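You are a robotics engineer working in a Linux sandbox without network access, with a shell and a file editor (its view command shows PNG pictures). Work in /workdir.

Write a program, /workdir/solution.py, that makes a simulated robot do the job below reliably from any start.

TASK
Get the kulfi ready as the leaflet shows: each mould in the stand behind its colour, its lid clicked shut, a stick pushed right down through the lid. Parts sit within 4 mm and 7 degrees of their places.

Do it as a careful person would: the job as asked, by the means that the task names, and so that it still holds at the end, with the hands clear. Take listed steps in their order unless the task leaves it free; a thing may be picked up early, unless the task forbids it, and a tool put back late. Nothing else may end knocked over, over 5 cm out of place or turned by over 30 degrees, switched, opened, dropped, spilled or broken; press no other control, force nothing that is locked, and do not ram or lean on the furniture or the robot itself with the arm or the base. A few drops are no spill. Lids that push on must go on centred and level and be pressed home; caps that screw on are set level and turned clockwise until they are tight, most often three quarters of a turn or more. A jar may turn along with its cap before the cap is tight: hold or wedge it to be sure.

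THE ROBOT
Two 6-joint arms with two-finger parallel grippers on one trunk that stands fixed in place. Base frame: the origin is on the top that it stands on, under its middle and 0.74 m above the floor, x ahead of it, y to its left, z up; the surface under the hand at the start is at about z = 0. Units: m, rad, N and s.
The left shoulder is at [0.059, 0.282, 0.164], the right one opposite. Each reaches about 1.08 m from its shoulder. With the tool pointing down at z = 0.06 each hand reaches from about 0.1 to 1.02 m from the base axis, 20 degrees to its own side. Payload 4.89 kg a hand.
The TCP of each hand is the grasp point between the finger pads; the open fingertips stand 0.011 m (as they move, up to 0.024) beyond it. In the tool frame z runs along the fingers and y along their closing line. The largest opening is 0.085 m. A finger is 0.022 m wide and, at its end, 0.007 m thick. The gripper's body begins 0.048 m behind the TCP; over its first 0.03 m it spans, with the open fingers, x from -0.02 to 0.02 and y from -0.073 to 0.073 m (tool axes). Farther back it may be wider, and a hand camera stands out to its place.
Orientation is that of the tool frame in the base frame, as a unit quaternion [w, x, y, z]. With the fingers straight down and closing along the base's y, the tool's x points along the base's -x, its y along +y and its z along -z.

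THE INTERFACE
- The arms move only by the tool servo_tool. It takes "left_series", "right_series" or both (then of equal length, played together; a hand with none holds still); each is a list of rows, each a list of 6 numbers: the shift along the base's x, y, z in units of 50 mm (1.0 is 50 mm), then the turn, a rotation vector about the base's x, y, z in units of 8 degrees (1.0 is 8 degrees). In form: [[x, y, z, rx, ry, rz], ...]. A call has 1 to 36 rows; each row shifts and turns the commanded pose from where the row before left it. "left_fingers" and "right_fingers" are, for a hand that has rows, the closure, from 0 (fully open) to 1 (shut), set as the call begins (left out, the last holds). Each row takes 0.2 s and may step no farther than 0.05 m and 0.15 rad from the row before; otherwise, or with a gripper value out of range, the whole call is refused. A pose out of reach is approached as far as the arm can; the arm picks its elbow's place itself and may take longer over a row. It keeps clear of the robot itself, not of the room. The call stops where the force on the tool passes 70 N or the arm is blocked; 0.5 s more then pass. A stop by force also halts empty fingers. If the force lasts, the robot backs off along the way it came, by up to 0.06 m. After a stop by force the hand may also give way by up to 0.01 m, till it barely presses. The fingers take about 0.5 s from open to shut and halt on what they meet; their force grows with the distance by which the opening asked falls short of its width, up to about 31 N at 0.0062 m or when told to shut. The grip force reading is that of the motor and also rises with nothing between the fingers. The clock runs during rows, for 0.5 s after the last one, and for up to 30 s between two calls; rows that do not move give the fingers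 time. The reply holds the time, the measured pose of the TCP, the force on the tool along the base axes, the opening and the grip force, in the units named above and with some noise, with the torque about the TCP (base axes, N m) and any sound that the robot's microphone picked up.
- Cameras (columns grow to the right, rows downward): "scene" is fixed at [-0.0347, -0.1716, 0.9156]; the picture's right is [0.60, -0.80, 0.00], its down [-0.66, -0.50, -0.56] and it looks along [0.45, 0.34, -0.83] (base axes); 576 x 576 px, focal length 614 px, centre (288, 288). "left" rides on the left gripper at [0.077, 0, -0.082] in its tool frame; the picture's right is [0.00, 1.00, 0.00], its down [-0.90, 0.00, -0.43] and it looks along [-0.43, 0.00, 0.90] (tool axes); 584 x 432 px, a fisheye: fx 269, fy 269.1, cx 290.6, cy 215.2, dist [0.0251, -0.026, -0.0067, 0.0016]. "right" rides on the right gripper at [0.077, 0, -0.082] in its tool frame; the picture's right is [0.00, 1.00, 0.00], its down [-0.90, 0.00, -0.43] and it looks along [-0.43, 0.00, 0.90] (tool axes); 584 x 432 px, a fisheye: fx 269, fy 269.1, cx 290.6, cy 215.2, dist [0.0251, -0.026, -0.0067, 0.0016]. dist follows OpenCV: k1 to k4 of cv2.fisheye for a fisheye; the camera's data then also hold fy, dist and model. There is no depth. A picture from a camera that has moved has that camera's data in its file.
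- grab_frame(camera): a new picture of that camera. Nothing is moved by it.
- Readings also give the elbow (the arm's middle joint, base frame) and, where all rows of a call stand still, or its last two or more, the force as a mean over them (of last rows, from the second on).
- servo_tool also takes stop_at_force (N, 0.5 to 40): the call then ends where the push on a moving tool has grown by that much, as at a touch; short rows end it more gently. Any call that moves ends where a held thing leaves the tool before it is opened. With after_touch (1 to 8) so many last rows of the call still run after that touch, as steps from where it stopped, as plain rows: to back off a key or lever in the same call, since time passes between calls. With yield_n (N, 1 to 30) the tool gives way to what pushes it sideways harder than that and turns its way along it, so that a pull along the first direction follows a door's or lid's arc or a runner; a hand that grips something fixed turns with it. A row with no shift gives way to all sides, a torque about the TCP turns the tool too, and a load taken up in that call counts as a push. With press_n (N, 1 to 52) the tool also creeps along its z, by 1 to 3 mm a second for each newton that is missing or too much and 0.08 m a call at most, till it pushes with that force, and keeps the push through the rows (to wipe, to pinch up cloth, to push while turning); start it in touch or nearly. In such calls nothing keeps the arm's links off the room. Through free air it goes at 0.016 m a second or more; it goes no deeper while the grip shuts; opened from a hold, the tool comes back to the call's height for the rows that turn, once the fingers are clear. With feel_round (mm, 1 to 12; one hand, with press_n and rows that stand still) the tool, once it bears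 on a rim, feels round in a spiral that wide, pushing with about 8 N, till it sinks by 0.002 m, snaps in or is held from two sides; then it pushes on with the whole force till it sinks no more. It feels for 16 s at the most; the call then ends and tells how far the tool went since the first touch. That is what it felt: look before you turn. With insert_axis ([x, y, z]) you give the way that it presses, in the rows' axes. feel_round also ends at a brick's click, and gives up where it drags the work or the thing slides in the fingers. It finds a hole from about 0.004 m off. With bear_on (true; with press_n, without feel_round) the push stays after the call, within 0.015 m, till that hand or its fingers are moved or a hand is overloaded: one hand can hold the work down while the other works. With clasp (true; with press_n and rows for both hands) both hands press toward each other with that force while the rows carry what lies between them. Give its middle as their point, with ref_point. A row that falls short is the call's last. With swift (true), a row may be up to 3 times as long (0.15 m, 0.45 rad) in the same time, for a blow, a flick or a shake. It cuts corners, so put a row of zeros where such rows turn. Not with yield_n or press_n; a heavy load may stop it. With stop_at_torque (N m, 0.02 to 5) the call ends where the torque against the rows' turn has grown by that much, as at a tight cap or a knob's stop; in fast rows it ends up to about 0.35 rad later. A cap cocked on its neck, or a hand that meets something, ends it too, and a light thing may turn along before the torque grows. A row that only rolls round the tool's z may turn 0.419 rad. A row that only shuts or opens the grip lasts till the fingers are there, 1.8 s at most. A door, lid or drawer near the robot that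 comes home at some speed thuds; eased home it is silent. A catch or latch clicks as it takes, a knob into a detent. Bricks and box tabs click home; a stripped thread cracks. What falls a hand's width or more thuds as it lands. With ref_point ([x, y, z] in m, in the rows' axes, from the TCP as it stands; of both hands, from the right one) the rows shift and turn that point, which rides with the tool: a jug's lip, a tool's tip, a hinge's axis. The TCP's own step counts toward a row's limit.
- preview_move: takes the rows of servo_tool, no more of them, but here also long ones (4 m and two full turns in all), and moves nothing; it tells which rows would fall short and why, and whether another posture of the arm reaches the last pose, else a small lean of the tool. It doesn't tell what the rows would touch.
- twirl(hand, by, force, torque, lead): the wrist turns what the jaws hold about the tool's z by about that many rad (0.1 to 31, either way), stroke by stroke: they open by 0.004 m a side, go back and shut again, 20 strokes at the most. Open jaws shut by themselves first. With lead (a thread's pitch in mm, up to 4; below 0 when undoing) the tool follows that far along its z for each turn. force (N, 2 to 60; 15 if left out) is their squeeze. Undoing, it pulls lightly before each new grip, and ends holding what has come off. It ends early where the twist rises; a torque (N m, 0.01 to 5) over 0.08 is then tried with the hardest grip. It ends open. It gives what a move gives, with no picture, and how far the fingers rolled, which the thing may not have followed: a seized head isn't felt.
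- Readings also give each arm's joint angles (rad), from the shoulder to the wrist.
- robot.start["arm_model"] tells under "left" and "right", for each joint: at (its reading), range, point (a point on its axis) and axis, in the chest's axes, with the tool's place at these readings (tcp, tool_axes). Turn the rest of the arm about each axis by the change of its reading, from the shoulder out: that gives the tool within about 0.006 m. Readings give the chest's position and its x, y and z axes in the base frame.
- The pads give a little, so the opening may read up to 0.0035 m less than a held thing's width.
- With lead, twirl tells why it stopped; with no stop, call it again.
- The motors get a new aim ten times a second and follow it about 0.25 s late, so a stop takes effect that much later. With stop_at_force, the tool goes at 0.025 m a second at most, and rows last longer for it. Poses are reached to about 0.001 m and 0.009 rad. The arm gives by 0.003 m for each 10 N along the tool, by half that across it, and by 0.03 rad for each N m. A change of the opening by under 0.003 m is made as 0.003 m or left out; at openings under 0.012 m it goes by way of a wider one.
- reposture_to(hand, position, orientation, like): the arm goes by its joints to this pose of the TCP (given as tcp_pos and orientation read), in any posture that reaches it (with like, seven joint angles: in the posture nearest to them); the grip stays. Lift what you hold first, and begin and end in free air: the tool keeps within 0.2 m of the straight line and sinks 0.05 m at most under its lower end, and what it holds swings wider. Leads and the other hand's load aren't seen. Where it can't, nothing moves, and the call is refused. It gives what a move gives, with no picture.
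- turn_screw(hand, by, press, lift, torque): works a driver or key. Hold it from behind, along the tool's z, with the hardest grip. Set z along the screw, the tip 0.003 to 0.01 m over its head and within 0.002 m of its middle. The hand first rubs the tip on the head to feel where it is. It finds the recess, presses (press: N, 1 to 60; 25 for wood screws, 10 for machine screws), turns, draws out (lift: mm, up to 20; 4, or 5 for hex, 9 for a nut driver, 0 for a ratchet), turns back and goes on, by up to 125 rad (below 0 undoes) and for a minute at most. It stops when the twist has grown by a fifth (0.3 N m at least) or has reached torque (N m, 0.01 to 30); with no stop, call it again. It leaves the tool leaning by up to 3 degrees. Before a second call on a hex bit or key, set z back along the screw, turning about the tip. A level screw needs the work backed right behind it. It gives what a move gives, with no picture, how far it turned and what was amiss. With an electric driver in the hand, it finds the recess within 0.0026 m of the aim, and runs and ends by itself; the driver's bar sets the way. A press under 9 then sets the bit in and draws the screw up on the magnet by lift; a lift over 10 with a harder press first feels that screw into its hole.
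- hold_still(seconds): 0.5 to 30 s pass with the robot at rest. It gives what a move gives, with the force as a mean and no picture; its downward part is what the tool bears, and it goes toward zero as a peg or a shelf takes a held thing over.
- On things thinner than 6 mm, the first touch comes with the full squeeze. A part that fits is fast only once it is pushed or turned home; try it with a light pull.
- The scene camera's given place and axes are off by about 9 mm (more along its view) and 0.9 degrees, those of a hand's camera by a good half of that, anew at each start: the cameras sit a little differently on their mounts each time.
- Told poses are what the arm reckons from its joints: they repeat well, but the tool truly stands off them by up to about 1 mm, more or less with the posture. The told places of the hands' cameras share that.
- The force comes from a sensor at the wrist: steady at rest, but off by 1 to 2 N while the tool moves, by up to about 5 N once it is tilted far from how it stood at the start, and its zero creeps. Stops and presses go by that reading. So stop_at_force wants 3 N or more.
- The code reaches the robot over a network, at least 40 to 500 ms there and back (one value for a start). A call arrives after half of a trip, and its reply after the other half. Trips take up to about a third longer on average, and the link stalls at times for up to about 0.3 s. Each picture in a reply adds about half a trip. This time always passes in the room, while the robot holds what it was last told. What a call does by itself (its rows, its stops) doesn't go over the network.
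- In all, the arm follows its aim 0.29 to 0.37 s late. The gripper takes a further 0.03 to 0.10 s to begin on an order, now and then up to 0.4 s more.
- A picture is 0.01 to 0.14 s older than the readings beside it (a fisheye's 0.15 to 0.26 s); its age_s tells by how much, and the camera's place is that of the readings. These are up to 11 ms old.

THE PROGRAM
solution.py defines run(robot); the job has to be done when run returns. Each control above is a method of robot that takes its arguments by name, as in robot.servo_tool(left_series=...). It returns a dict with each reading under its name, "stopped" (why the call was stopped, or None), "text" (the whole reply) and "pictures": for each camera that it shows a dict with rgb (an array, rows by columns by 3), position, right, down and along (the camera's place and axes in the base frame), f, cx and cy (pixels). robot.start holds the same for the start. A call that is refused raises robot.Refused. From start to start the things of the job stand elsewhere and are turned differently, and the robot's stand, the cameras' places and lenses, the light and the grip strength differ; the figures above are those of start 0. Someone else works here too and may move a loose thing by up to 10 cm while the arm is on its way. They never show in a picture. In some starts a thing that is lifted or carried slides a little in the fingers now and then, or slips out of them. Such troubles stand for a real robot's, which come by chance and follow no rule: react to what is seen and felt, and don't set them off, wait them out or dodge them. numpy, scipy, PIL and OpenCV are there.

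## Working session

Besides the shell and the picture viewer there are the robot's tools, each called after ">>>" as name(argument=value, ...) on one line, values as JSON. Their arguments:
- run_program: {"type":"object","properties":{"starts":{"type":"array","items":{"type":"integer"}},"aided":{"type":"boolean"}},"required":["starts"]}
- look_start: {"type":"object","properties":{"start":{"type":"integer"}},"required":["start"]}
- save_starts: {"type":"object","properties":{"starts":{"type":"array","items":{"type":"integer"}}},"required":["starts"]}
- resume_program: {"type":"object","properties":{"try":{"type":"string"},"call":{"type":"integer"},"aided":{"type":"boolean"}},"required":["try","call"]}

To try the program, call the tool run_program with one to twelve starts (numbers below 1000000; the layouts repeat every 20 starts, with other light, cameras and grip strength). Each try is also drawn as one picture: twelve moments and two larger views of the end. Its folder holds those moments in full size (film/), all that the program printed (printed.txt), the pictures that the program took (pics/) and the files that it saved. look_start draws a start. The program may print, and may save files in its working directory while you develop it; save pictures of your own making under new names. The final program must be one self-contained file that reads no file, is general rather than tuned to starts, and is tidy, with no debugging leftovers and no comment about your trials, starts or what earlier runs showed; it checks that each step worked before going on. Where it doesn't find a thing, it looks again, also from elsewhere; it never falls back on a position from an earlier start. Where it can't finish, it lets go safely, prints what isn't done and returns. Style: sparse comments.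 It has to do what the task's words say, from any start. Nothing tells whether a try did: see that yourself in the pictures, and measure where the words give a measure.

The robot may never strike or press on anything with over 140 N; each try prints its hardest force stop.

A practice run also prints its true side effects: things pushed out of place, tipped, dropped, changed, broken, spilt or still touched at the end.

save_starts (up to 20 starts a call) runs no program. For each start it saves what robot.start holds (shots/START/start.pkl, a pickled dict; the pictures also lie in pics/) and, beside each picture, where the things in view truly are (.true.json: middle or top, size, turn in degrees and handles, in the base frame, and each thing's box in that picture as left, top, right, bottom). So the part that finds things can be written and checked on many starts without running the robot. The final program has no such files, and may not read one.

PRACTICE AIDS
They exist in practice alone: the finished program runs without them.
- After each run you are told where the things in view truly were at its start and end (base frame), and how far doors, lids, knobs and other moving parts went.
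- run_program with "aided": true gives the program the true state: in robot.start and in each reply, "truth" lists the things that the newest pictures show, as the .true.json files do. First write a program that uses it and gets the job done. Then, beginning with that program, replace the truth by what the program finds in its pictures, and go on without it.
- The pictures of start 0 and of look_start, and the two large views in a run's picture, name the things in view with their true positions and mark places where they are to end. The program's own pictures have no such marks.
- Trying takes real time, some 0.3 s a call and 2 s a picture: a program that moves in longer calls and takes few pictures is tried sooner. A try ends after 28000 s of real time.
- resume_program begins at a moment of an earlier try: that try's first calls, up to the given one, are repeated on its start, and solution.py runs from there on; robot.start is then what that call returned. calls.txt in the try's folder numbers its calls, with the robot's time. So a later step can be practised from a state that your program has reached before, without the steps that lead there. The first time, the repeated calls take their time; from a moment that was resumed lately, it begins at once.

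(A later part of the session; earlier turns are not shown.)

```bash
cd /workdir && sed -n 420,620p src/50_job.py; cat src/90_dev.py; cat build.sh
```

```text
        if not arm.snapped and (not touched or self.held.carried(arm.measured).top[2] > SHUT_LID_Z + 0.005):
            self.well_held = False
            raise Setback("the lid doesn't go over the rim")
        if not arm.snapped:
            arm.push(26)
        room.stage[slot] = LID_ON
        self.release(0.035)
        if arm.snapped:
            room.stage[slot] = LID_SHUT

    def point_at(self, slot, z, height):
        """Brings the shut fingertips that high over a place; returns the pose in which they would be at z."""
        top = self.room.stand.place(slot, z)
        rotations = [turn(UP * np.radians(yaw)) @ DOWN for yaw in range(0, 360, 15)]
        poses = [Pose(top - rotation[:, 2] * fingertip(0.0), rotation) for rotation in rotations]
        pose = cheapest([(awkwardness(p), p) for p in poses], lambda p: self.room.room_at(p, 0.0, slot=slot),
                        lambda p: self.reachable(p.moved(UP * height), p))
        if pose is None:
            raise Setback("no way to press")
        self.arm.gap = 0.0
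        self.travel(pose.moved(UP * height), margin=0.003)
        return pose

    def press_lid(self, slot):
        arm, pose = self.arm, self.point_at(slot, SHUT_LID_Z, 0.02)
        arm.snapped, lowest = False, np.inf
        if arm.feel(pose.moved(-UP * 0.006), 5) and arm.measured.position[2] < pose.position[2] + 0.012:
            for force in (32, 44, 56):
                if not arm.snapped:
                    lowest = arm.push(force)
        shut = arm.snapped or lowest < pose.position[2] + 0.0015
        self.room.stage[slot] = LID_SHUT if shut else MOULD_IN
        if not shut:
            raise Setback("the lid doesn't click shut")
        arm.move([pose.moved(UP * 0.02)])

    def sight_foot(self, view, z):
        """Where the held stick's foot shows, given its height."""
        ray = stick_end(view, self.held.carried(view.pose))
        if ray is None:
            raise Setback("the stick's foot can't be seen")
        return view.meet(ray, z)

    def correct_stick(self, foot, pose):
        """Takes it that the stick has turned about the pads and slid along itself till its foot is there."""
        pads = UP * (fingertip(0.005) - GRIPS["stick"].from_tip)
        pinch = self.held.top - self.held.axis * ((self.held.top - pads) @ self.held.axis)
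        axis = unit(pose.position + pose.rotation @ pinch - foot)
        self.held = Part("stick", foot + axis * STICK.length, axis).relative(pose)

    def probe(self, point, reach):
        """Lowers the stick's foot on to a point of a lid; returns where it shows and how much too low it got."""
        arm = self.arm
        pose = self.holding(point + UP * STICK.length, arm.pose.rotation)
        arm.move([arm.pose.at_height(max(arm.pose.position[2], pose.position[2] + 0.01)), pose.moved(UP * reach)], 0.01)
        touched = arm.feel(pose.moved(-UP * reach), 4, 0.002)
        self.check_grip()
        return self.sight_foot(self.look(), SHUT_LID_Z), pose.position[2] - arm.measured.position[2], touched

    def set_stick(self, slot, view, pose):
        room, arm = self.room, self.arm
        stick = self.held.carried(view.pose)
        lid = fit([view.without([stick])], room.finished(slot)[1], level(0.002))
        hole = lid_hole(view, lid.top)
        if lid.score < 0.4 or hole is None:
            raise Setback("the lid isn't where it was")
        self.correct_stick(self.sight_foot(view, stick.foot[2]), view.pose)
        # a touch beside the hole tells just how far the stick stands out of the fingers
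        for side in (0.01, -0.01, 0.013):
            foot, _, touched = self.probe(hole + side * view.pose.rotation[:, 1], 0.018)
            if touched:
                self.correct_stick(foot, arm.measured)
                if 0.006 < apart(foot, hole) < 0.022:
                    break
        else:
            raise Setback("the stick doesn't meet the lid")
        for miss in (0, 0, 0.002, -0.002, 0.0035, -0.0035):
            foot, sunk, _ = self.probe(hole + miss * unit(at_height(view.eye - hole, 0.0)), 0.008)
            if sunk > 0.002 and apart(foot, hole) < 0.007:
                break
            if sunk < 0.002:
                self.correct_stick(foot, arm.measured)
        else:
            raise Setback("the stick doesn't find the hole")
        above_lid = GOALS["stick"][0] - STICK.length - SHUT_LID_Z
        arm.feel(arm.pose.moved(UP * (above_lid + sunk)), 30)
        room.stage[slot] = STICK_IN
        self.release(0.08)

    def press_stick(self, slot):
        arm, pose = self.arm, self.point_at(slot, SUNK_STICK_Z, 0.068)
        arm.feel(pose.moved(-UP * 0.012), 25 + 7 * min(self.failures[slot], 2))
        if arm.measured.position[2] < pose.position[2] - 0.008:
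            self.room.stage[slot] = LID_SHUT
            raise Setback("there is no stick to press")
        if arm.measured.position[2] > pose.position[2] + 0.003:
            raise Setback("the stick isn't right down")
        self.room.stage[slot] = DONE
        arm.move([pose.moved(UP * 0.02)])

    def next_slots(self):
        """The places to work on, best first: all moulds come before the lids, and these before the sticks."""
        room = self.room
        slots = [slot for slot in SLOTS if room.stage[slot] < DONE and self.patience[room.wanted(slot)] > 0]
        step = min(((room.stage[slot] + 1) // 2 for slot in slots), default=0)
        return sorted((slot for slot in slots if (room.stage[slot] + 1) // 2 == step), key=lambda slot: (
            self.held is not None and room.wanted(slot) != self.held.kind,
            -self.patience[room.wanted(slot)], self.failures[slot], -room.stage[slot],
            room.stand.colours.index(slot[0]) != 1))

    def advance(self, slots):
        """Takes the next step at one of the places; returns whether that brought the job on."""
        room, slot = self.room, slots[0]
        kind, before = room.wanted(slot), sum(room.stage.values())
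        self.slot = slot
        if not self.held and room.stage[slot] in (LID_ON, STICK_IN):
            (self.press_lid if kind == "lid" else self.press_stick)(slot)
            return True
        if not self.held:
            if not room.of_kind(kind) or self.patience[kind] == PATIENCE // 2:
                self.search(kind)
            if not room.of_kind(kind):
                self.patience[kind] -= PATIENCE // 2
                return sum(room.stage.values()) > before
            self.fetch(kind)
        for self.slot in slots:
            if (self.well_held and room.wanted(self.slot) == self.held.kind and room.stage[self.slot] not in (LID_ON, STICK_IN)
                    and (poses := self.plan_placing(self.slot))):
                view = self.look_from(poses[0])
                self.check_grip()
                {"lid": self.set_lid, "stick": self.set_stick}.get(kind, self.seat_mould)(self.slot, view, poses[1])
                break
        else:
            self.put_down()
        return sum(room.stage.values()) > before

    def back_off(self):
        """Frees the hand after a setback and finds out whether it still holds its part."""
        arm = self.arm
        if self.held:
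            arm.fingers(0.0)
            if arm.width < min(self.held.shape.foot_radius, 0.01) - 0.0005:
                self.held = None
        if not self.held:
            arm.fingers(min(arm.width + 0.014, OPEN))
        if arm.pose.position[2] < 0.2:
            arm.play(between(arm.pose, [arm.pose.moved(UP * 0.05)], 0.015, 0.1))
        arm.pose = arm.measured

    def work(self):
        self.prepare()
        checked, trouble = False, False
        for _ in range(20 * len(SLOTS)):
            slots = self.next_slots()
            if checked and not slots:
                break
            kind = self.room.wanted(slots[0]) if slots else "stick"
            try:
                if trouble:
                    trouble = False
                    self.back_off()
                    self.survey(self.arm.pose.position)
                elif not slots:
                    self.survey(self.room.stand.middle, height=0.24, kinds=())
                    checked = True
                elif self.advance(slots):
                    self.patience[kind], self.failures[self.slot], checked = PATIENCE, 0, False
                else:
                    self.patience[kind] -= 1
            except Setback as why:
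                print("setback:", why)
                self.patience[kind] -= 1
                self.failures[self.slot] += 1
                trouble = True

    def leave(self):
        """Puts down what the hand still holds and takes the hand clear."""
        for step in (self.back_off, self.put_down, lambda: self.travel(pointing_down(OVERVIEWS[0]))):
            try:
                if self.held or step != self.put_down:
                    step()
            except Setback as why:
                print("setback:", why)


def run(robot):
    job = Job(robot)
    try:
        job.work()
    except Setback as why:
        print("can't go on:", why)
    job.leave()
    undone = [f"{colour} place {row + 1}: {LEFT_UNDONE[stage]}" for (colour, row), stage in job.room.stage.items() if stage < DONE]
    print("not done: " + "; ".join(undone) if undone else "all six are ready")


# DEV LOGGING
import pickle as _pk, time as _t, functools as _ft, traceback as _tb
_LOG = open('log.txt', 'w', buffering=1); _shots = []; _state = {'truth': None, 'n': 0, 'clock': 0, 'limit': 1300}
def _f(v):
    if isinstance(v, Part): return '%s[%s %s s%.2f]' % (v.kind, _f(v.top), 'L' if v.is_level and v.tilt < 1 else 't%.0f/%.0f' % (v.tilt, np.degrees(np.arctan2(v.axis[1], v.axis[0]))), v.score)
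    if isinstance(v, Stand): return 'Stand[%.1f %.1f %.1f s%.2f]' % (v.pose[0]*1e3, v.pose[1]*1e3, np.degrees(v.pose[2]), v.score)
    if isinstance(v, Pose): c = v.coordinates(); return 'P[%s lean%.0f,%.0f tw%.0f]' % (_f(v.position), *np.degrees(c[3:5]), np.degrees(c[6]))
    if isinstance(v, View): return 'V%d' % getattr(v, 'n', -1)
    if isinstance(v, Grasp): return 'G[%s lean%.0f d%.0f gap%.0f]' % (_f(grasp_pose(v, v.part)), np.degrees(np.arccos(-v.part.axis @ v.rotation[:, 2]*0.99999)), v.depth*1e3, v.gap*1e3)
    if isinstance(v, np.ndarray): return '(' + ' '.join('%.1f' % (x * 1e3) for x in v.ravel()[:9]) + ')'
    if isinstance(v, (list, tuple)): return '[' + ', '.join(_f(x) for x in v) + ']'
    if isinstance(v, float): return '%.4g' % v
    return str(v)
def _log(*a): print(*a, file=_LOG)
_depth = [0]
def _trace(owner, name, args=True, enter=False):
    fn = owner[name] if isinstance(owner, dict) else getattr(owner, name)
    @_ft.wraps(fn)
    def w(*a, **k):
        shown = a if isinstance(owner, dict) else a[1:]
        if enter: _log('>>', name, _f(shown), 'call', _state['n'])
        quiet = _depth[0] > 0
        if not enter: _depth[0] += 1
        t0 = _t.process_time()
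        try: r = fn(*a, **k)
        except Setback as e:
            if enter: _log('!!', name, e)
            raise
        finally:
            if not enter: _depth[0] -= 1
        dt = _t.process_time() - t0
        if not quiet and (not enter or r is not None): _log('   ', name, _f(shown[:args]) if args else '', '->', _f(r), '%.1fs' % dt if dt > 0.7 else '')
        return r
    if isinstance(owner, dict): owner[name] = w
    else: setattr(owner, name, w)
for _n in [n for n in ('fit', 'fit_stand', 'fit_freely', 'lid_hole', 'stick_end', 'find_stand', 'find_level_lids', 'find_parts', 'find_standing_moulds', 'find_standing_sticks', 'find_lying', 'find_loose', 'calibrate', 'rim_middle') if n in globals()]: _trace(globals(), _n, 0 if _n == 'find_parts' else 2)
for _n in ('prepare', 'survey', 'search', 'check_slots', 'fetch', 'pick', 'put_down', 'seat_mould', 'set_lid', 'press_lid', 'set_stick', 'press_stick', 'back_off', 'leave'): _trace(Job, _n, 0, True)
for _n in ('plan_grasp', 'plan_placing', 'lid_has_slid'): _trace(Job, _n, 1)
_trace(Job, 'probe', 0, True)
class _Spy:
    def __init__(s, r): s._r = r; s.start = r.start; s.Refused = r.Refused
    def __getattr__(s, n):
        def call(**k):
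            d = getattr(s._r, n)(**k); _state['n'] += 1
            if n == 'servo_tool' and 'left_series' in k:
                _log('      #%d t%.0f rows%d %s -> %s w%.1f g%.0f F%s %s %s' % (_state['n'], d['clock'], len(k['left_series']), {a: b for a, b in k.items() if not a.startswith('left_')} or '', _f(np.array(d['left_tcp_pos'])), d['left_grip_width'] * 1e3, d['left_grip_force'], d['left_contact_force'], (d['stopped'] or '')[:70], d.get('heard') or ''))
            if n == 'preview_move' and 'left hand would fall short' in d: _log('      preview', len(k['left_series']), str(d['left hand would fall short'])[:150])
            if n == 'servo_tool' and 'short' in d['text']: _log('      text', d['text'][:300].replace('\n', ' '))
            if n == 'grab_frame': _state['truth'] = d.get('truth')
            _state['clock'] = d.get('clock', _state['clock'])
            return d
        return call
_look0 = Job.look
def _look(self):
    v = _look0(self); v.n = len(_shots)
    pic = dict(v.picture); pic['png'] = cv2.imencode('.png', pic.pop('rgb'))[1].tobytes()
    _shots.append(dict(pic=pic, tcp=v.pose.position, R=v.pose.rotation, w=v.gap, mount=self.mount, gain=self.gain, truth=_state['truth'], call=_state['n'],
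                       held=self.held and (self.held.kind, self.held.top, self.held.axis), stand=self.room.stand and self.room.stand.pose, stage=dict(self.room.stage)))
    near = sorted(_state['truth'] or [], key=lambda t: np.linalg.norm(np.array(t['centre']) - v.pose.position))[:2]
    _log('    LOOK V%d' % v.n, _f(v.pose), 'held', _f(self.held), ' | '.join('%s %s t%s z%s' % (t['name'], t['centre'], t.get('tilt'), t.get('foot_top_z')) for t in near))
    return v
Job.look = _look
import os as _os
_states = {}
def _plain(o):
    if isinstance(o, Part): return ('Part', o.kind, o.top, o.axis, o.score, tuple(o.shape))
    if isinstance(o, Stand): return ('Stand', o.pose, o.colours, o.score)
    if isinstance(o, Box): return ('Box', *o.pose, o.half, o.height)
    if isinstance(o, Pose): return ('Pose', *o)
    if isinstance(o, list): return [_plain(x) for x in o]
    if isinstance(o, dict): return {k: _plain(x) for k, x in o.items()}
    return o
def _rich(o):
    if isinstance(o, tuple) and o and isinstance(o[0], str) and o[0] == 'Part': return Part(*o[1:5], Shape(*o[5]))
    if isinstance(o, tuple) and o and isinstance(o[0], str) and o[0] in ('Part', 'Stand', 'Box', 'Pose'): return globals()[o[0]](*o[1:])
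    if isinstance(o, list): return [_rich(x) for x in o]
    if isinstance(o, dict): return {k: _rich(x) for k, x in o.items()}
    return o
def _keep(name):
    fn = getattr(Job, name)
    def w(self, *a, **k):
        _states[_state['n']] = dict(mount=self.mount, gain=self.gain, held=_plain(self.held), gap=self.arm.gap, well=self.well_held, room=_plain(vars(self.room)))
        return fn(self, *a, **k)
    setattr(Job, name, w)
for _n in ('advance', 'survey'): _keep(_n)
_adv0 = Job.advance
def _adv(self, slots):
    _log('== ADVANCE call', _state['n'], slots[0], ''.join(str(x) for x in self.room.stage.values()), 'held', _f(self.held), list(self.patience.values()))
    try: return _adv0(self, slots)
    except Setback as e: _log('!!!', e); raise
Job.advance = _adv
_prepare0 = Job.prepare
def _prepare(self):
    if self.robot.start['clock'] < 1: return _prepare0(self)
    run, call = open('/workdir/dev/resume.txt').read().split()
    st = _pk.load(open('/workdir/runs/%s/states.pkl' % run, 'rb'))[int(call)]
    self.mount, self.gain, self.held, self.arm.gap = st['mount'], st['gain'], _rich(st['held']), st['gap']
    vars(self.room).update(_rich(st['room'])); self.well_held = st['well']
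Job.prepare = _prepare
_next0 = Job.next_slots
def _next(self):
    if _state['clock'] - self.robot.start['clock'] > _state['limit']: raise Setback('DEV LIMIT')
    return _next0(self)
Job.next_slots = _next
if _os.path.exists('/workdir/dev/extra.py'): exec(open('/workdir/dev/extra.py').read())
_run0 = run
def run(robot):
    try: _run0(_Spy(robot))
    except BaseException: _log(_tb.format_exc()); raise
    finally: _pk.dump(_states, open('states.pkl', 'wb')); _pk.dump(_shots, open('shots.pkl', 'wb')); _log('cpu', _t.process_time())
#!/bin/sh
cd /workdir
if [ "$1" = final ]; then cat src/[1-8]*.py > solution.py; else cat src/[1-9]*.py > solution.py; fi
python3 -c "import ast;ast.parse(open('/workdir/solution.py').read())" && wc -l solution.py
```

```bash
cd /workdir && cat src/20_vision.py
```

```text
# ---------------------------------------------------------------- pictures

class View:
    """A picture of the hand camera, white-balanced, with the camera's pose corrected by the mount's error."""

    def __init__(self, picture, mount, gain, pose, gap):
        self.picture, self.pose, self.gap = picture, pose, gap
        self.told = Rotation.from_matrix(np.array([picture[k] for k in ("right", "down", "along")]).T).as_matrix()
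        self.focal = np.array([picture["f"], picture["fy"]])
        self.centre = np.array([picture["cx"], picture["cy"]])
        self.aim(mount)
        self.develop(gain)

    def aim(self, mount):
        self.eye = self.picture["position"] + self.told @ mount[:3]
        self.axes = self.told @ turn(mount[3:])

    def develop(self, gain):
        raw = self.picture["rgb"].astype(np.float32) * np.float32(gain / 255)
        self.rgb = cv2.GaussianBlur(raw, (0, 0), 0.7)
        self.tints = {}
        self.free = np.zeros(raw.shape[:2], np.float32)
        cv2.circle(self.free, tuple(int(c) for c in self.centre), int(1.04 * self.focal[0]), 1.0, -1)
        for (low, high), side in product(finger_blocks(self.gap), (1, -1)):
            corners = np.array(list(product(*zip(low - 0.001, high + 0.001)))) * [1, side, 1]
            self.cover(self.pose.position + corners @ self.pose.rotation.T)
        body = np.array(list(product((-0.03, 0.04), (-0.04, 0.04), (-0.1, -0.075))))
        self.cover(self.pose.position + body @ self.pose.rotation.T)
        outward = heading(self.pose.arm_plane() - np.pi / 2)
        housing = Part("stick", ARM_BASE + UP * SHOULDER_Z + outward * HOUSING.length, outward, shape=HOUSING)
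        for a, b in pairwise(housing.surface(24).reshape(-1, 24, 3)):
            self.cover(np.r_[a, b])

    def cover(self, points):
        if ((points - self.eye) @ self.axes[:, 2]).max() > 0:
            cv2.fillConvexPoly(self.free, cv2.convexHull(self.project(points).round().astype(np.int32)), 0.0)

    def without(self, parts):
        """This view with the pixels of the given parts left out."""
        view = object.__new__(View)
        view.__dict__.update(self.__dict__, free=self.free.copy())
        for part in parts:
            view.cover(part.surface(24))
        view.free = cv2.erode(view.free, np.ones((3, 3)))
        return view

    def project(self, points):
        local = (points - self.eye) @ self.axes
        radius = np.hypot(local[..., 0], local[..., 1]) + 1e-9
        angle = np.minimum(np.arctan2(radius, local[..., 2]), 1.4)
        bent = angle * np.polyval([*self.picture["dist"][::-1], 1.0], angle * angle)
        return local[..., :2] * (bent / radius)[..., None] * self.focal + self.centre

    @staticmethod
    def pixels(image, uv):
        flat = np.ascontiguousarray(uv, np.float32).reshape(-1, 2)
        padded = np.pad(flat, ((0, -len(flat) % 1024), (0, 0))).reshape(-1, 1024, 2)
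        values = cv2.remap(image, padded, None, cv2.INTER_LINEAR)
        return values.reshape(-1, *image.shape[2:])[:len(flat)].reshape(uv.shape[:-1] + image.shape[2:])

    def meet(self, ray, z):
        return self.eye + ray * (z - self.eye[2]) / ray[2]

    def sample(self, image, points):
        return self.pixels(image, self.project(points))

    def tint(self, kind):
        """How much each pixel looks like that kind of part, from 0 to 1."""
        if kind not in self.tints:
            hue, saturation, value = cv2.split(cv2.cvtColor(cv2.GaussianBlur(self.rgb, (0, 0), 0.7), cv2.COLOR_RGB2HSV))
            if kind == "lid":
                tint = ramp(saturation, 0.3, 0.08) * ramp(value, 0.12, 0.3)
            else:
                middle, full, none, pale, rich = TINTS[kind]
                tint = ramp(np.abs((hue - middle + 180) % 360 - 180), none, full)
                tint *= ramp(saturation, pale, rich) * ramp(value, 0.02, 0.06)
            self.tints[kind] = tint.astype(np.float32)
        return self.tints[kind]

    def step(self, uv, normals, reach):
        """The strength of the colour step across an outline, from 0 to 1."""
        a, b = self.pixels(self.rgb, uv + reach * normals), self.pixels(self.rgb, uv - reach * normals)
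        change = np.linalg.norm(a - b, axis=-1) / (0.15 + np.linalg.norm(a + b, axis=-1) / 2)
        return change / (change + 0.12 * np.sqrt(reach))


# hue's middle, its full and its outer half-width, the saturations at which it starts and fully counts
TINTS = {"green": (100, 28, 48, 0.08, 0.2), "orange": (30, 9, 17, 0.38, 0.7), "pink": (332, 15, 24, 0.1, 0.22),
         "stick": (35, 8, 16, 0.14, 0.3)}


def white_balance(rgb):
    """The gain that makes the palest things in a picture grey."""
    pixels = rgb.reshape(-1, 3).astype(float)
    pixels = pixels[(pixels.max(1) < 250) & (pixels.min(1) > 20)]
    white = pixels[pixels[:, 2] >= np.percentile(pixels[:, 2], 95)].mean(0)
    return white.mean() / white


def maximise(score, start, spread, rounds=10, count=160):
    """Cross-entropy search for the best parameters near the start; score rates a batch of them."""
    random = np.random.default_rng(0)
    mean, covariance = np.array(start, float), np.diag(np.square(spread))
    for _ in range(rounds):
        trials = mean + random.standard_normal((count, len(mean))) @ np.linalg.cholesky(covariance).T
        trials[0] = mean
        best = trials[np.argsort(-score(trials))[:count // 8]]
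        weights = np.linspace(2, 0.1, len(best))
        weights /= weights.sum()
        covariance = 0.2 * covariance + 0.8 * (best - mean).T * weights @ (best - mean)
        mean = weights @ best
    return mean


def weighted(values, weights):
    return (values * weights).sum(-1) / (weights.sum(-1) + 1e-9)


def outline(view, shape, tops, axes, count=32):
    """Pixels, outward normals and weights of the silhouette and of the inner edges, for a batch of poses."""
    top_radius, foot_radius, length, lip = shape
    sight = view.eye - tops
    above = (sight * axes).sum(-1, keepdims=True)
    across = sight - above * axes
    near = unit(across + 1e-7)
    side = np.cross(axes, near)
    cone = (top_radius + (top_radius - foot_radius) / length * above) / np.linalg.norm(across + 1e-7, axis=-1)[:, None]
    limit = np.arccos(np.clip(cone, -1, 1))
    angle = (np.arange(count) + 0.5) * 2 * np.pi / count - np.pi
    ring = np.cos(angle)[:, None] * near[:, None] + np.sin(angle)[:, None] * side[:, None]
    wall = np.abs(angle) < limit
    feet = tops - length * axes
    pieces = []
    for centres, radius, inset, faces in ((tops, top_radius, lip, above > 0), (feet, foot_radius, 0, above < -length)):
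        uv = view.project(centres[:, None] + (radius - inset * (wall & faces))[..., None] * ring)
        pieces.append((uv, (np.roll(uv, -1, 1) - np.roll(uv, 1, 1)) / 2, wall ^ faces, wall & faces))
    share = np.linspace(0.1, 0.9, 3 + int(count * length / 0.4))[:, None]
    for sign in (1, -1):
        out = np.cos(limit) * near + sign * np.sin(limit) * side
        uv = view.project((tops + top_radius * out)[:, None] * share + (feet + foot_radius * out)[:, None] * (1 - share))
        shown = np.broadcast_to(np.abs(cone) < 1, uv.shape[:2])
        pieces.append((uv, np.gradient(uv, axis=1), shown, np.zeros_like(shown)))
    uv, tangents, outer, inner = (np.concatenate(p, 1) for p in zip(*pieces))
    lengths = np.linalg.norm(tangents, axis=-1) + 1e-9
    normals = tangents[..., ::-1] * [1, -1] / lengths[..., None]
    normals *= np.sign(((uv - view.project((tops + feet) / 2)[:, None]) * normals).sum(-1, keepdims=True))
    return uv, normals, lengths * outer, lengths * inner


def rate_outline(view, kind, shape, tops, axes, reach, count):
    """How well each pose fits the picture by its edges and its colour's border, and how much of it is in view."""
    uv, normals, outer, inner = outline(view, shape, tops, axes, count)
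    free = view.pixels(view.free, uv)
    score = weighted(view.step(uv, normals, reach), (outer + inner) * free)
    if kind in COLOURS:
        tint, share = view.tint(kind), min(0.15 * reach, 0.6)
        border = view.pixels(tint, uv - (reach + 0.5) * normals) - view.pixels(tint, uv + (reach + 0.5) * normals)
        score = (1 - share) * score + share * weighted(border, outer * free)
    elif kind == "lid":
        score = 0.6 * score + rate_lid_face(view, tops, axes)
    return score, weighted(free, outer)


def rate_lid_face(view, tops, axes):
    """How well a lid's face shows: white, with a dark hole, and with a bright rim only from below."""
    side = unit(np.cross(axes, [0.6, 0.7, 0.39]))
    x, y, _ = heading(np.arange(8) * np.pi / 4).T[..., None]
    ring = x * side[:, None] + y * np.cross(axes, side)[:, None]
    facing = (unit(view.eye - tops) * axes).sum(1)
    holes, faces = (tops - depth * axes for depth in (LID_HOLE_DEPTH, LID.length * (facing[:, None] < 0)))
    uv = view.project(np.stack([holes[:, None] + 0 * ring, holes[:, None] + 0.008 * ring,
                                faces[:, None] + 0.018 * ring, faces[:, None] + 0.022 * ring]))
    hole, round_hole, inside, rim = view.pixels(view.rgb, uv).mean(-1) + 0.01
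    free = view.pixels(view.free, uv)
    dark = ramp(1 - hole[:, 0] / np.sort(round_hole, 1)[:, 2], 0, 1)
    hollow = weighted(ramp(rim / inside, 0.97, 1.1) - 0.5, free[3]) * -np.sign(facing) + 0.5
    body = view.project((tops - LID.length / 2 * axes)[:, None] + 0.016 * ring)
    white = weighted(view.pixels(view.tint("lid"), body), view.pixels(view.free, body))
    shown = free[0, :, 0] * ramp(np.abs(facing), 0.15, 0.45)
    return 0.1 + shown * (0.28 * dark + 0.12 * hollow - 0.1) - 0.3 * ramp(white, 0.9, 0.2)


def streak(view, points, axes):
    """How much a thin bamboo-coloured line along the axes shows at the points; and whether they show."""
    side = unit(np.cross(points - view.eye, axes)) * 0.005
    uv = view.project(points)
    shift = view.project(points + side) - uv
    colours = np.array([view.pixels(view.rgb, uv + s * shift) for s in (0, 1, -1)])
    middle, left, right = colours
    ridge = np.sqrt(np.maximum(((middle - left) * (middle - right)).sum(-1), 0))
    ridge /= 0.1 + np.linalg.norm(middle, axis=-1)
    yellow = colours @ np.float32([-0.6, 1.6, -1]) / (colours[..., 0] + 0.05)
    bamboo = view.pixels(view.tint("stick"), uv) * ramp(yellow[0] - yellow[1:].max(0), -0.005, 0.03)
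    return ridge / (ridge + 0.08) * bamboo, view.pixels(view.free, uv)


def rate_streak(view, tops, axes):
    """The same for sticks; the foot of an upright one is taken to be hidden."""
    upright = axes[:, 2:] > 0.9
    drops = np.linspace(0.003, np.where(upright, 0.075, STICK.length - 0.003)[:, 0], 14).T
    drops = np.c_[drops, np.tile([-0.004, -0.01, STICK.length + 0.004, STICK.length + 0.01], (len(tops), 1))]
    line, free = streak(view, tops[:, None] - drops[..., None] * axes[:, None], axes[:, None])
    beyond = (line * free)[:, 14:] * np.where(upright, [1, 1, 0, 0], 1)
    return weighted(line[:, :14], free[:, :14]) - 0.1 * beyond.sum(1), free[:, :14].mean(1)


def rate(views, kind, tops, axes, reach=2.0, count=40, shape=None):
    """How well each pose fits the views that show it."""
    axes = np.broadcast_to(axes, tops.shape)
    scores, shown = np.array([rate_streak(view, tops, axes) if kind == "stick" else
                              rate_outline(view, kind, shape or SHAPES[kind], tops, axes, reach, count)
                              for view in views]).transpose(1, 0, 2)
    shown = ramp(shown, 0.15, 0.4)
    mean = (scores * shown).sum(0) / np.maximum(shown.sum(0), min(len(views), 2))
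    return (2 * mean + np.minimum(np.where(shown > 0.9, scores, 1).min(0), mean)) / 3


def seen_in(views, part):
    return rate(views, part.kind, part.top[None], part.axis, shape=part.shape)[0]


def fit(views, part, moves, tilts=(), pivot=0.0):
    """Refits a part; it may have made the moves, and the tilts about a point that far under its top."""
    moves, tilts = np.reshape(moves, (-1, 3)), np.reshape(tilts, (-1, 3))

    def poses(x):
        axes = Rotation.from_rotvec(x[:, len(moves):] @ tilts).apply(part.axis)
        return part.top + x[:, :len(moves)] @ moves + pivot * (axes - part.axis), axes

    def score(x, reach):
        return rate(views, part.kind, *poses(x), reach, shape=part.shape)

    size = len(moves) + len(tilts)
    x = maximise(lambda x: score(x, 2.5) - 0.002 * (x ** 2).sum(1), np.zeros(size), np.ones(size), 2 + size)
    x = maximise(lambda x: score(x, 1.0), x, np.full(size, 0.2), 3 + size)[None]
    tops, axes = poses(x)
    return Part(part.kind, tops[0], axes[0], float(score(x, 2.0)[0]), part.shape)


def fit_freely(views, part, spread):
    side = unit(np.cross(part.axis, [0.6, 0.7, 0.39]))
    tilts = np.array([side, np.cross(part.axis, side)]) * spread / max(part.shape.length / 2, 0.024)
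    return fit(views, part, np.eye(3) * spread, tilts, part.shape.length / 2)


def in_sight(views, part):
    return sum(view.sample(view.free, part.surface()).mean() > 0.6 for view in views) >= 2


def square(centre, radius):
    return np.array([centre[:2] - radius, centre[:2] + radius])


def level(size):
    return np.eye(3)[:2] * size


def strongest(parts, spacing, most, lever=0.0):
    """The best parts that differ by the spacing; with a lever, their axes count too."""
    kept = []
    for part in sorted(parts, key=lambda p: -p.score):
        if len(kept) < most and all(apart(part.middle, other.middle) + lever * np.linalg.norm(part.axis - other.axis)
                                    > spacing for other in kept):
            kept.append(part)
    return kept


# ---------------------------------------------------------------- the stand

def find_stand(view, colours=None):
    """The stand by its three labels in a row and by the grey plate behind them."""
    step = 0.003
    points = grid(*WORK_AREA, step, PLATE_Z)
    uv = view.project(points)
    free = view.pixels(view.free, uv)
    maps = {kind: cv2.blur(view.pixels(view.tint(kind), uv) * free, (3, 3)) for kind in (*COLOURS, "lid")}
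    plate = [(x, y) for x in (-0.112, -0.0375, 0.0375, 0.112) for y in (-0.045, -0.02, 0.009, 0.04, 0.07)]
    plate += [(x, -0.05) for x in COLUMNS]

    def mean_at(image, local, yaw):
        shifts = on_plate(np.array([[0, 0, yaw]]), np.array(local))[0, :, :2] / step
        return np.mean([np.roll(image, (-round(i), -round(j)), (0, 1)) for i, j in shifts], 0)

    best = Stand(np.zeros(3), COLOURS, -1.0)
    for yaw in np.radians(np.arange(0, 360, 4)):
        grey = mean_at(maps["lid"], plate, yaw)
        labels = {}
        for order in [colours] if colours else permutations(COLOURS):
            for kind, x in zip(order, COLUMNS):
                if (kind, x) not in labels:
                    strip = [(x + d, LABEL_ROW) for d in (-0.027, -0.009, 0.009, 0.027)]
                    labels[kind, x] = mean_at(maps[kind], strip, yaw)
            total = np.cbrt(np.prod([labels[key] + 0.02 for key in zip(order, COLUMNS)], 0)) * grey
            i, j = np.unravel_index(total.argmax(), total.shape)
            if total[i, j] > best.score:
                best = Stand([*points[i, j, :2], yaw], order, float(total[i, j]))
    return best


def stand_edges(empty):
    """Points and outward normals, on the plate, of the labels' borders and of the empty holes."""
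    points, normals = [], []
    for x in COLUMNS:
        for sign in (1, -1):
            for share in np.linspace(-0.92, 0.92, 12):
                points.append([x + share * LABEL_HALF[0], LABEL_ROW + sign * LABEL_HALF[1]])
                normals.append([0, sign])
            for share in np.linspace(-0.8, 0.8, 6):
                points.append([x + sign * LABEL_HALF[0], LABEL_ROW + share * LABEL_HALF[1]])
                normals.append([sign, 0])
    for centre in empty:
        for normal in heading(np.linspace(0, 2 * np.pi, 24, endpoint=False))[:, :2]:
            points.append(centre + HOLE_RADIUS * normal)
            normals.append(normal)
    return np.array(points), np.array(normals)


def fit_stand(view, stand, filled=(), spread=0.004):
    """Refits the stand; its score tells how clearly its labels and empty holes show where they should."""
    empty = [(x, y) for (kind, x), (row, y) in product(zip(stand.colours, COLUMNS), enumerate(ROWS))
             if (kind, row) not in filled]
    points, normals = stand_edges(empty)
    labels = len(COLUMNS) * 36

    def score(poses, reach):
        uv = view.project(on_plate(poses, points))
        along = view.project(on_plate(poses, points + 0.001 * normals[:, ::-1] * [-1, 1])) - uv
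        across = unit(along)[..., ::-1] * [1, -1]
        free = view.pixels(view.free, uv)
        return weighted(view.step(uv, across, reach), free) * ramp(free.mean(1), 0.1, 0.25)

    scale = np.array([spread, spread, spread * 8])
    pose = maximise(lambda p: score(p, 3.0), stand.pose, scale, 5)
    pose = maximise(lambda p: score(p, 1.0), pose, scale / 5, 6)
    inside = view.project(on_plate(pose[None], (points - 0.002 * normals)[:labels]))[0].reshape(3, -1, 2)
    free = view.pixels(view.free, inside)
    painted = np.array([view.pixels(view.tint(kind), uv) for kind, uv in zip(stand.colours, inside)])
    paint = weighted(painted.ravel(), free.ravel()) if free.sum() > 12 else 0.6
    return Stand(pose, stand.colours, float(score(pose[None], 1.5)[0] * ramp(paint, 0.2, 0.6)))


# ---------------------------------------------------------------- lids, moulds and sticks

def ring_mean(image, inner, outer):
    radius = np.hypot(*np.mgrid[-int(outer):int(outer) + 1, -int(outer):int(outer) + 1])
    kernel = ((radius >= inner) & (radius <= outer)).astype(np.float32)
    return cv2.filter2D(image, -1, kernel / kernel.sum())


def peaks(score, size, least):
    i, j = np.nonzero((score == ndimage.maximum_filter(score, size)) & (score > least))
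    order = np.argsort(-score[i, j])
    return i[order], j[order]


def dark_spots(view, area, z, ring):
    """Points at that height where the view shows a dark spot in an even white ring (in mm)."""
    points = grid(*area, 0.001, z)
    uv = view.project(points)
    white = view.pixels(view.rgb, uv).min(-1)
    disc = ring_mean(white, 7, ring)
    rough = np.sqrt(np.maximum(ring_mean(white * white, 7, ring) - disc * disc, 0))
    score = (disc - ring_mean(white, 0, 2) - rough) / (disc + 0.1)
    score *= ring_mean(view.pixels(view.tint("lid") * view.free, uv), 7, ring) > 0.6
    return points[peaks(score, 25, 0.1)][:14]


def find_level_lids(view):
    lids = [fit([view], Part("lid", top), level(0.001)) for top in dark_spots(view, WORK_AREA, LID_Z, 19)]
    return strongest([lid for lid in lids if lid.score > 0.6], 0.035, 12)


def lid_hole(view, top):
    """The middle of the dark hole of a level lid, at the height of its top; None where it doesn't show."""
    centre = top - UP * LID_HOLE_DEPTH
    for _ in range(4):
        points = grid(centre - 0.009, centre + 0.009, 0.00025, centre[2])
        uv = view.project(points)
        grey = view.pixels(view.rgb, uv).mean(-1)
        radius = np.linalg.norm(points - centre, axis=-1)
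        white, dark = np.percentile(grey[radius > 0.0065], 30), grey[radius < 0.005].min()
        if dark > 0.7 * white or view.pixels(view.free, uv).min() < 0.5:
            return None
        weights = np.maximum(0.55 * white + 0.45 * dark - grey, 0) * (radius < 0.006)
        centre = np.tensordot(weights, points, 2) / weights.sum()
    return centre + UP * LID_HOLE_DEPTH if apart(centre, top) < 0.005 else None


def calibrate(views, lids):
    """The error of the camera's mount and the lids' places, from their holes seen out of several poses."""
    tops, sightings = np.array([lid.top for lid in lids]), []
    for view in views:
        for lid in find_level_lids(view):
            gaps = np.linalg.norm(tops - lid.top, axis=1)
            hole = lid_hole(view, lid.top)
            if gaps.min() < 0.03 and hole is not None:
                sightings.append((view, gaps.argmin(), view.project(hole - UP * LID_HOLE_DEPTH)))

    def residuals(x):
        for view in views:
            view.aim(x[:6])
        holes = np.c_[x[6:].reshape(-1, 2), tops[:, 2] - LID_HOLE_DEPTH]
        misses = [view.project(holes[k]) - uv for view, k, uv in sightings]
        return np.concatenate([*misses, x[:3] * 10, x[3:6] * 5, x[6:] - tops[:, :2].ravel()])

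    x = np.r_[np.zeros(6), tops[:, :2].ravel()]
    for loss, scale in (("soft_l1", 1.0), ("cauchy", 0.4)):
        x = least_squares(residuals, x, loss=loss, f_scale=scale, x_scale=0.001).x
    good = np.linalg.norm(residuals(x)[:2 * len(sightings)].reshape(-1, 2), axis=1) < 0.8
    support = [sum(ok for ok, s in zip(good, sightings) if s[0] is view) for view in views]
    return x[:6], support


def rim_middle(view, top):
    """The exact middle of a mould's rim, seen from straight above, by where its colour ends."""
    outward = heading(np.linspace(0, 2 * np.pi, 72, endpoint=False))
    steps = np.linspace(-0.002, 0.002, 41)
    for _ in range(2):
        uv = view.project(top + outward[:, None] * (MOULD.top_radius + steps[:, None]))
        falls = -np.gradient(np.ptp(view.pixels(view.rgb, uv), axis=-1), axis=1)
        edges = weighted(steps, np.maximum(falls - 0.5 * falls.max(1, keepdims=True), 0))
        shown = view.pixels(view.free, uv).min(1)
        shift = least_squares(lambda x: shown * (outward[:, :2] @ x[:2] + x[2] - 1000 * edges), np.zeros(3),
                              loss="cauchy", f_scale=0.25).x
        top = top + at_height(shift, 0.0) / 1000
    return top


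def directions(tilts, step):
    return np.array([tipped(tilt, bearing) for tilt in tilts for bearing in
                     np.linspace(0, 2 * np.pi, 1 + int(360 / step * np.sin(np.radians(tilt))), endpoint=False)])


def best_of(views, kind, tops, axes):
    """The best few of many rough poses."""
    if not len(tops):
        return []
    scores = np.concatenate([rate(views, kind, tops[k:k + 4000], axes[k:k + 4000], 3.5, 16)
                             for k in range(0, len(tops), 4000)])
    order = [k for k in np.argsort(-scores)[:3000] if scores[k] > 0.6 * SURE[kind]]
    return strongest([Part(kind, tops[k], axes[k], scores[k]) for k in order], 0.025, 24, 0.03)


def rough_moulds(views, kind, area):
    middles = np.concatenate([grid(*area, 0.006, z).reshape(-1, 3) for z in (0.023, 0.044, 0.064, 0.104)])
    tints = [view.sample(cv2.blur(np.maximum(view.tint(kind), 1 - view.free), (11, 11)), middles) for view in views]
    shown = sum(view.sample(view.free * view.tint(kind), middles) for view in views)
    middles = middles[(np.min(tints, 0) > 0.6) & (shown > 0.6 * min(len(views), 2))][:1200]
    axes = directions((0, 50, 85, 180), 15)
    tops = middles[:, None] + axes * MOULD.length / 2
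    return best_of(views, kind, tops.reshape(-1, 3), np.tile(axes, (len(middles), 1)))


def rough_lids(views, area):
    holes = np.array([view.meet(spot - view.eye, z) for view in views for spot in dark_spots(view, area, 0.02, 10)
                      for z in np.arange(0.002, 0.1, 0.005)]).reshape(-1, 1, 3)
    axes = directions((0, 20, 40, 60, 80), 25)
    axes = np.r_[axes, -axes]
    return best_of(views, "lid", (holes + axes * LID_HOLE_DEPTH).reshape(-1, 3), np.tile(axes, (len(holes), 1)))


def lids_on_edge(views, stand):
    """Lids that stand or lean on the plate, where the moulds may hide their holes."""
    spots = on_plate(stand.pose[None], grid(-PLATE_HALF, PLATE_HALF, 0.005, 0.0).reshape(-1, 3))[0]
    axes = directions((80,), 15)
    tops = spots[:, None] + UP * LID.top_radius + axes * LID.length / 2
    return best_of(views, "lid", tops.reshape(-1, 3), np.tile(axes, (len(spots), 1)))[:4]


def stick_lines(view, area):
    """Lines, on the board's level, along which the view shows something like a stick."""
    points = grid(*area, 0.0015, BOARD_Z)
    bearings = np.radians(np.arange(0, 180, 4))
    scores = []
    for x, y, _ in heading(bearings):
        line, free = streak(view, points, np.array([x, y, 0.0]))
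        kernel = np.zeros((49, 49), np.float32)
        cv2.line(kernel, *(tuple(int(round(16 * (24 + s * 24 * c))) for c in (y, x)) for s in (1, -1)), 1.0, shift=4)
        scores.append(cv2.filter2D((line * free).astype(np.float32), -1, kernel / kernel.sum()))
    scores = np.array(scores)
    i, j = (index[:25] for index in peaks(scores.max(0), 15, 0.22))
    return points[i, j], heading(bearings[scores[:, i, j].argmax(0)])


def rough_sticks(views, area):
    """Sticks where the planes meet in which two views see a line."""
    tops, axes = [], []
    for (a, (points, lines)), (b, others) in combinations([(view, stick_lines(view, area)) for view in views], 2):
        normals = unit(np.cross(others[0] - b.eye, others[1]))
        for point, line in zip(points, lines):
            crossings = unit(np.cross(normals, np.cross(point - a.eye, line)))
            depths = normals @ (b.eye - a.eye) / (normals @ (point - a.eye) + 1e-9)
            for axis, middle in zip(crossings * np.copysign(1, crossings[:, 2:]), a.eye + np.outer(depths, point - a.eye)):
                if -0.01 < middle[2] < 0.16:
                    tops += [middle + axis * shift for shift in np.arange(0.025, 0.09, 0.01)]
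                    axes += [axis] * (len(tops) - len(axes))
    return best_of(views, "stick", np.array(tops), np.array(axes))


def find_standing_sticks(views, area):
    points = grid(*area, 0.002, BOARD_Z + STICK.length)
    score = rate(views, "stick", points.reshape(-1, 3), UP).reshape(points.shape[:2])
    sticks = [fit(views, Part("stick", top), level(0.001)) for top in points[peaks(score, 11, 0.2)][:10]]
    return strongest([stick for stick in sticks if stick.score > SURE["stick"]], 0.02, 10)


def find_standing_moulds(view):
    points = grid(*WORK_AREA, 0.003, BOARD_Z + MOULD.length)
    moulds = []
    for kind in COLOURS:
        tops = points[ring_mean(view.sample(view.tint(kind) * view.free, points), 0, 6) > 0.45]
        rough = best_of([view], kind, tops, np.tile(UP, (len(tops), 1)))
        moulds += strongest([fit([view], part, level(0.002)) for part in rough[:6]], 0.03, len(ROWS))
    return [mould for mould in moulds if mould.score > SURE[mould.kind]]


def settled(views, part):
    """The part exactly level on the table, a board or the plate, where the pictures allow that."""
    if part.kind == "stick" or 10 < part.tilt < 170:
        return part
    floor = min((0.0, BOARD_Z, PLATE_Z), key=lambda z: abs(z + part.shape.length / 2 - part.middle[2]))
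    flat = fit(views, resting(part.kind, at_height(part.middle, floor), UP * np.sign(part.axis[2])), level(0.001))
    return flat if flat.score > part.score - 0.04 else part


def find_parts(views, area, kind, expected, possible):
    """The loose parts of one kind in any pose; expected ones are tried as well."""
    if kind in COLOURS:
        rough = rough_moulds(views, kind, area)[:12]
        rough += [part.flipped() for part in rough[:6]]
    elif kind == "lid":
        rough = rough_lids(views, area)
    else:
        rough, expected = rough_sticks(views, area), expected + find_standing_sticks(views, area)
    level_ones = [fit(views, part, level(0.002)) for part in expected if part.is_level]
    others = [fit_freely(views, part, 0.003) for part in rough + [part for part in expected if not part.is_level]]
    found = []
    for part in sorted(level_ones + others, key=lambda p: -p.score - 0.08 * p.is_level):
        if (min(part.score, seen_in(views, part)) > part.sure
                and possible(part) and all(other.distance(part.middle) > 0 for other in found)):
            found.append(part if part.is_level else settled(views, part))
            views = [view.without([part]) for view in views]
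    return found


def stick_end(view, stick):
    """The direction from the camera to the foot of a stick in the hand; None if unseen."""
    step = 0.00025
    drops = np.arange(0.055, 0.16, step)[:, None]
    side = unit(np.cross(stick.top - view.eye, stick.axis))
    slants = np.linspace(-0.03, 0.03, 13)[:, None, None]
    lines = stick.top - drops * stick.axis + side * slants * (drops - 0.012)
    yellow = view.rgb[..., 0] - view.rgb[..., 2]
    flanks = np.minimum(*(view.sample(yellow, lines + sign * 0.006 * side) for sign in (1, -1)))
    ridges = view.sample(yellow, lines) - np.maximum(flanks, 0)
    ridge = ridges[ridges[:, :160].mean(1).argmax()]
    bright = np.median(ridge[:120])
    if bright < 0.04:
        return None
    end = np.cumsum(ridge - 0.5 * bright).argmax()
    start = max(end - 60, 0)
    end = start + np.cumsum(ridge[start:end + 40] - 0.5 * np.median(ridge[start:end + 1])).argmax()
    return unit(stick.top - drops[end] * stick.axis - view.eye)
```

```bash
cd /workdir && ls runs | tail -15; cat runs/030_start313/log.txt | cut -c1-400 | head -80; cat runs/030_start313/printed.txt | tail; ls runs/030_start313 runs/030_start313/*
```

```text
029_start208
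029_start212
029_start219
030_start300
030_start301
030_start302
030_start304
030_start305
030_start309
030_start310
030_start311
030_start313
030_start314
030_start315
030_start316
>> prepare [] call 0
      #2 t7 rows15  -> (290.7 130.0 380.0) w85.0 g0 F[0.6, -0.4, 0.1]  
      #4 t9 rows5  -> (290.1 129.1 360.3) w85.0 g0 F[0.3, 0.3, -0.1]  
    LOOK V0 P[(290.1 129.1 360.3) lean0,-0 tw-0] held None orange mould [0.29, 0.251, 0.046] t0 z[0.009, 0.083] | kulfi stand [0.333, 0.06, 0.022] t0 z[0.0, 0.044]
    find_level_lids [V0] -> [lid[(257.4 -138.0 22.0) L s0.69], lid[(337.5 -139.3 22.0) L s0.67], lid[(257.1 -218.4 22.0) L s0.66], lid[(337.7 -218.9 22.0) L s0.66], lid[(337.0 -300.1 22.0) L s0.60]] 0.7s
      preview 6 row 4, 5, 6 (row 4: the arm would meet the other arm; short by 0.024 m and 0.0 rad; another posture of the arm reaches the last pose)
      preview 7 row 5, 6, 7 (row 5: the arm would meet the other arm; short by 0.025 m and 0.0 rad; another posture of the arm reaches the last pose)
      preview 7 row 5, 6, 7 (row 5: the arm would meet the other arm; short by 0.033 m and 0.0 rad; another posture of the arm reaches the last pose)
      preview 7 row 6, 7 (row 6: the arm would meet the other arm; short by 0.044 m and 0.0 rad; another posture of the arm reaches the last pose)
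!! prepare no clear way
>> leave [] call 9
>> back_off [] call 9
      #10 t11 rows2  -> (290.1 129.1 360.3) w85.0 g0 F[0.1, 0.1, 0.0]  
      #12 t13 rows5  -> (290.3 130.6 360.3) w85.0 g0 F[0.3, -0.1, 0.2]  
cpu 1.21733434
can't go on: no clear way
not done: green place 1: no mould; green place 2: no mould; orange place 1: no mould; orange place 2: no mould; pink place 1: no mould; pink place 2: no mould
runs/030_start313/calls.txt
runs/030_start313/film.png
runs/030_start313/log.txt
runs/030_start313/printed.txt
runs/030_start313/shots.pkl
runs/030_start313/solution.py
runs/030_start313/states.pkl

runs/030_start313:
calls.txt
film
film.png
log.txt
pics
printed.txt
shots.pkl
solution.py
states.pkl

runs/030_start313/film:
00_0s.png
01_0s.png
02_7s.png
03_7s.png
04_7s.png
05_7s.png
06_13s.png
07_13s.png
08_13s.png
09_13s.png
10_13s.png
11_13s.png

runs/030_start313/pics:
000_left.json
000_left.png
000_right.json
000_right.png
000_scene.json
000_scene.png
006_left.json
006_left.png
```

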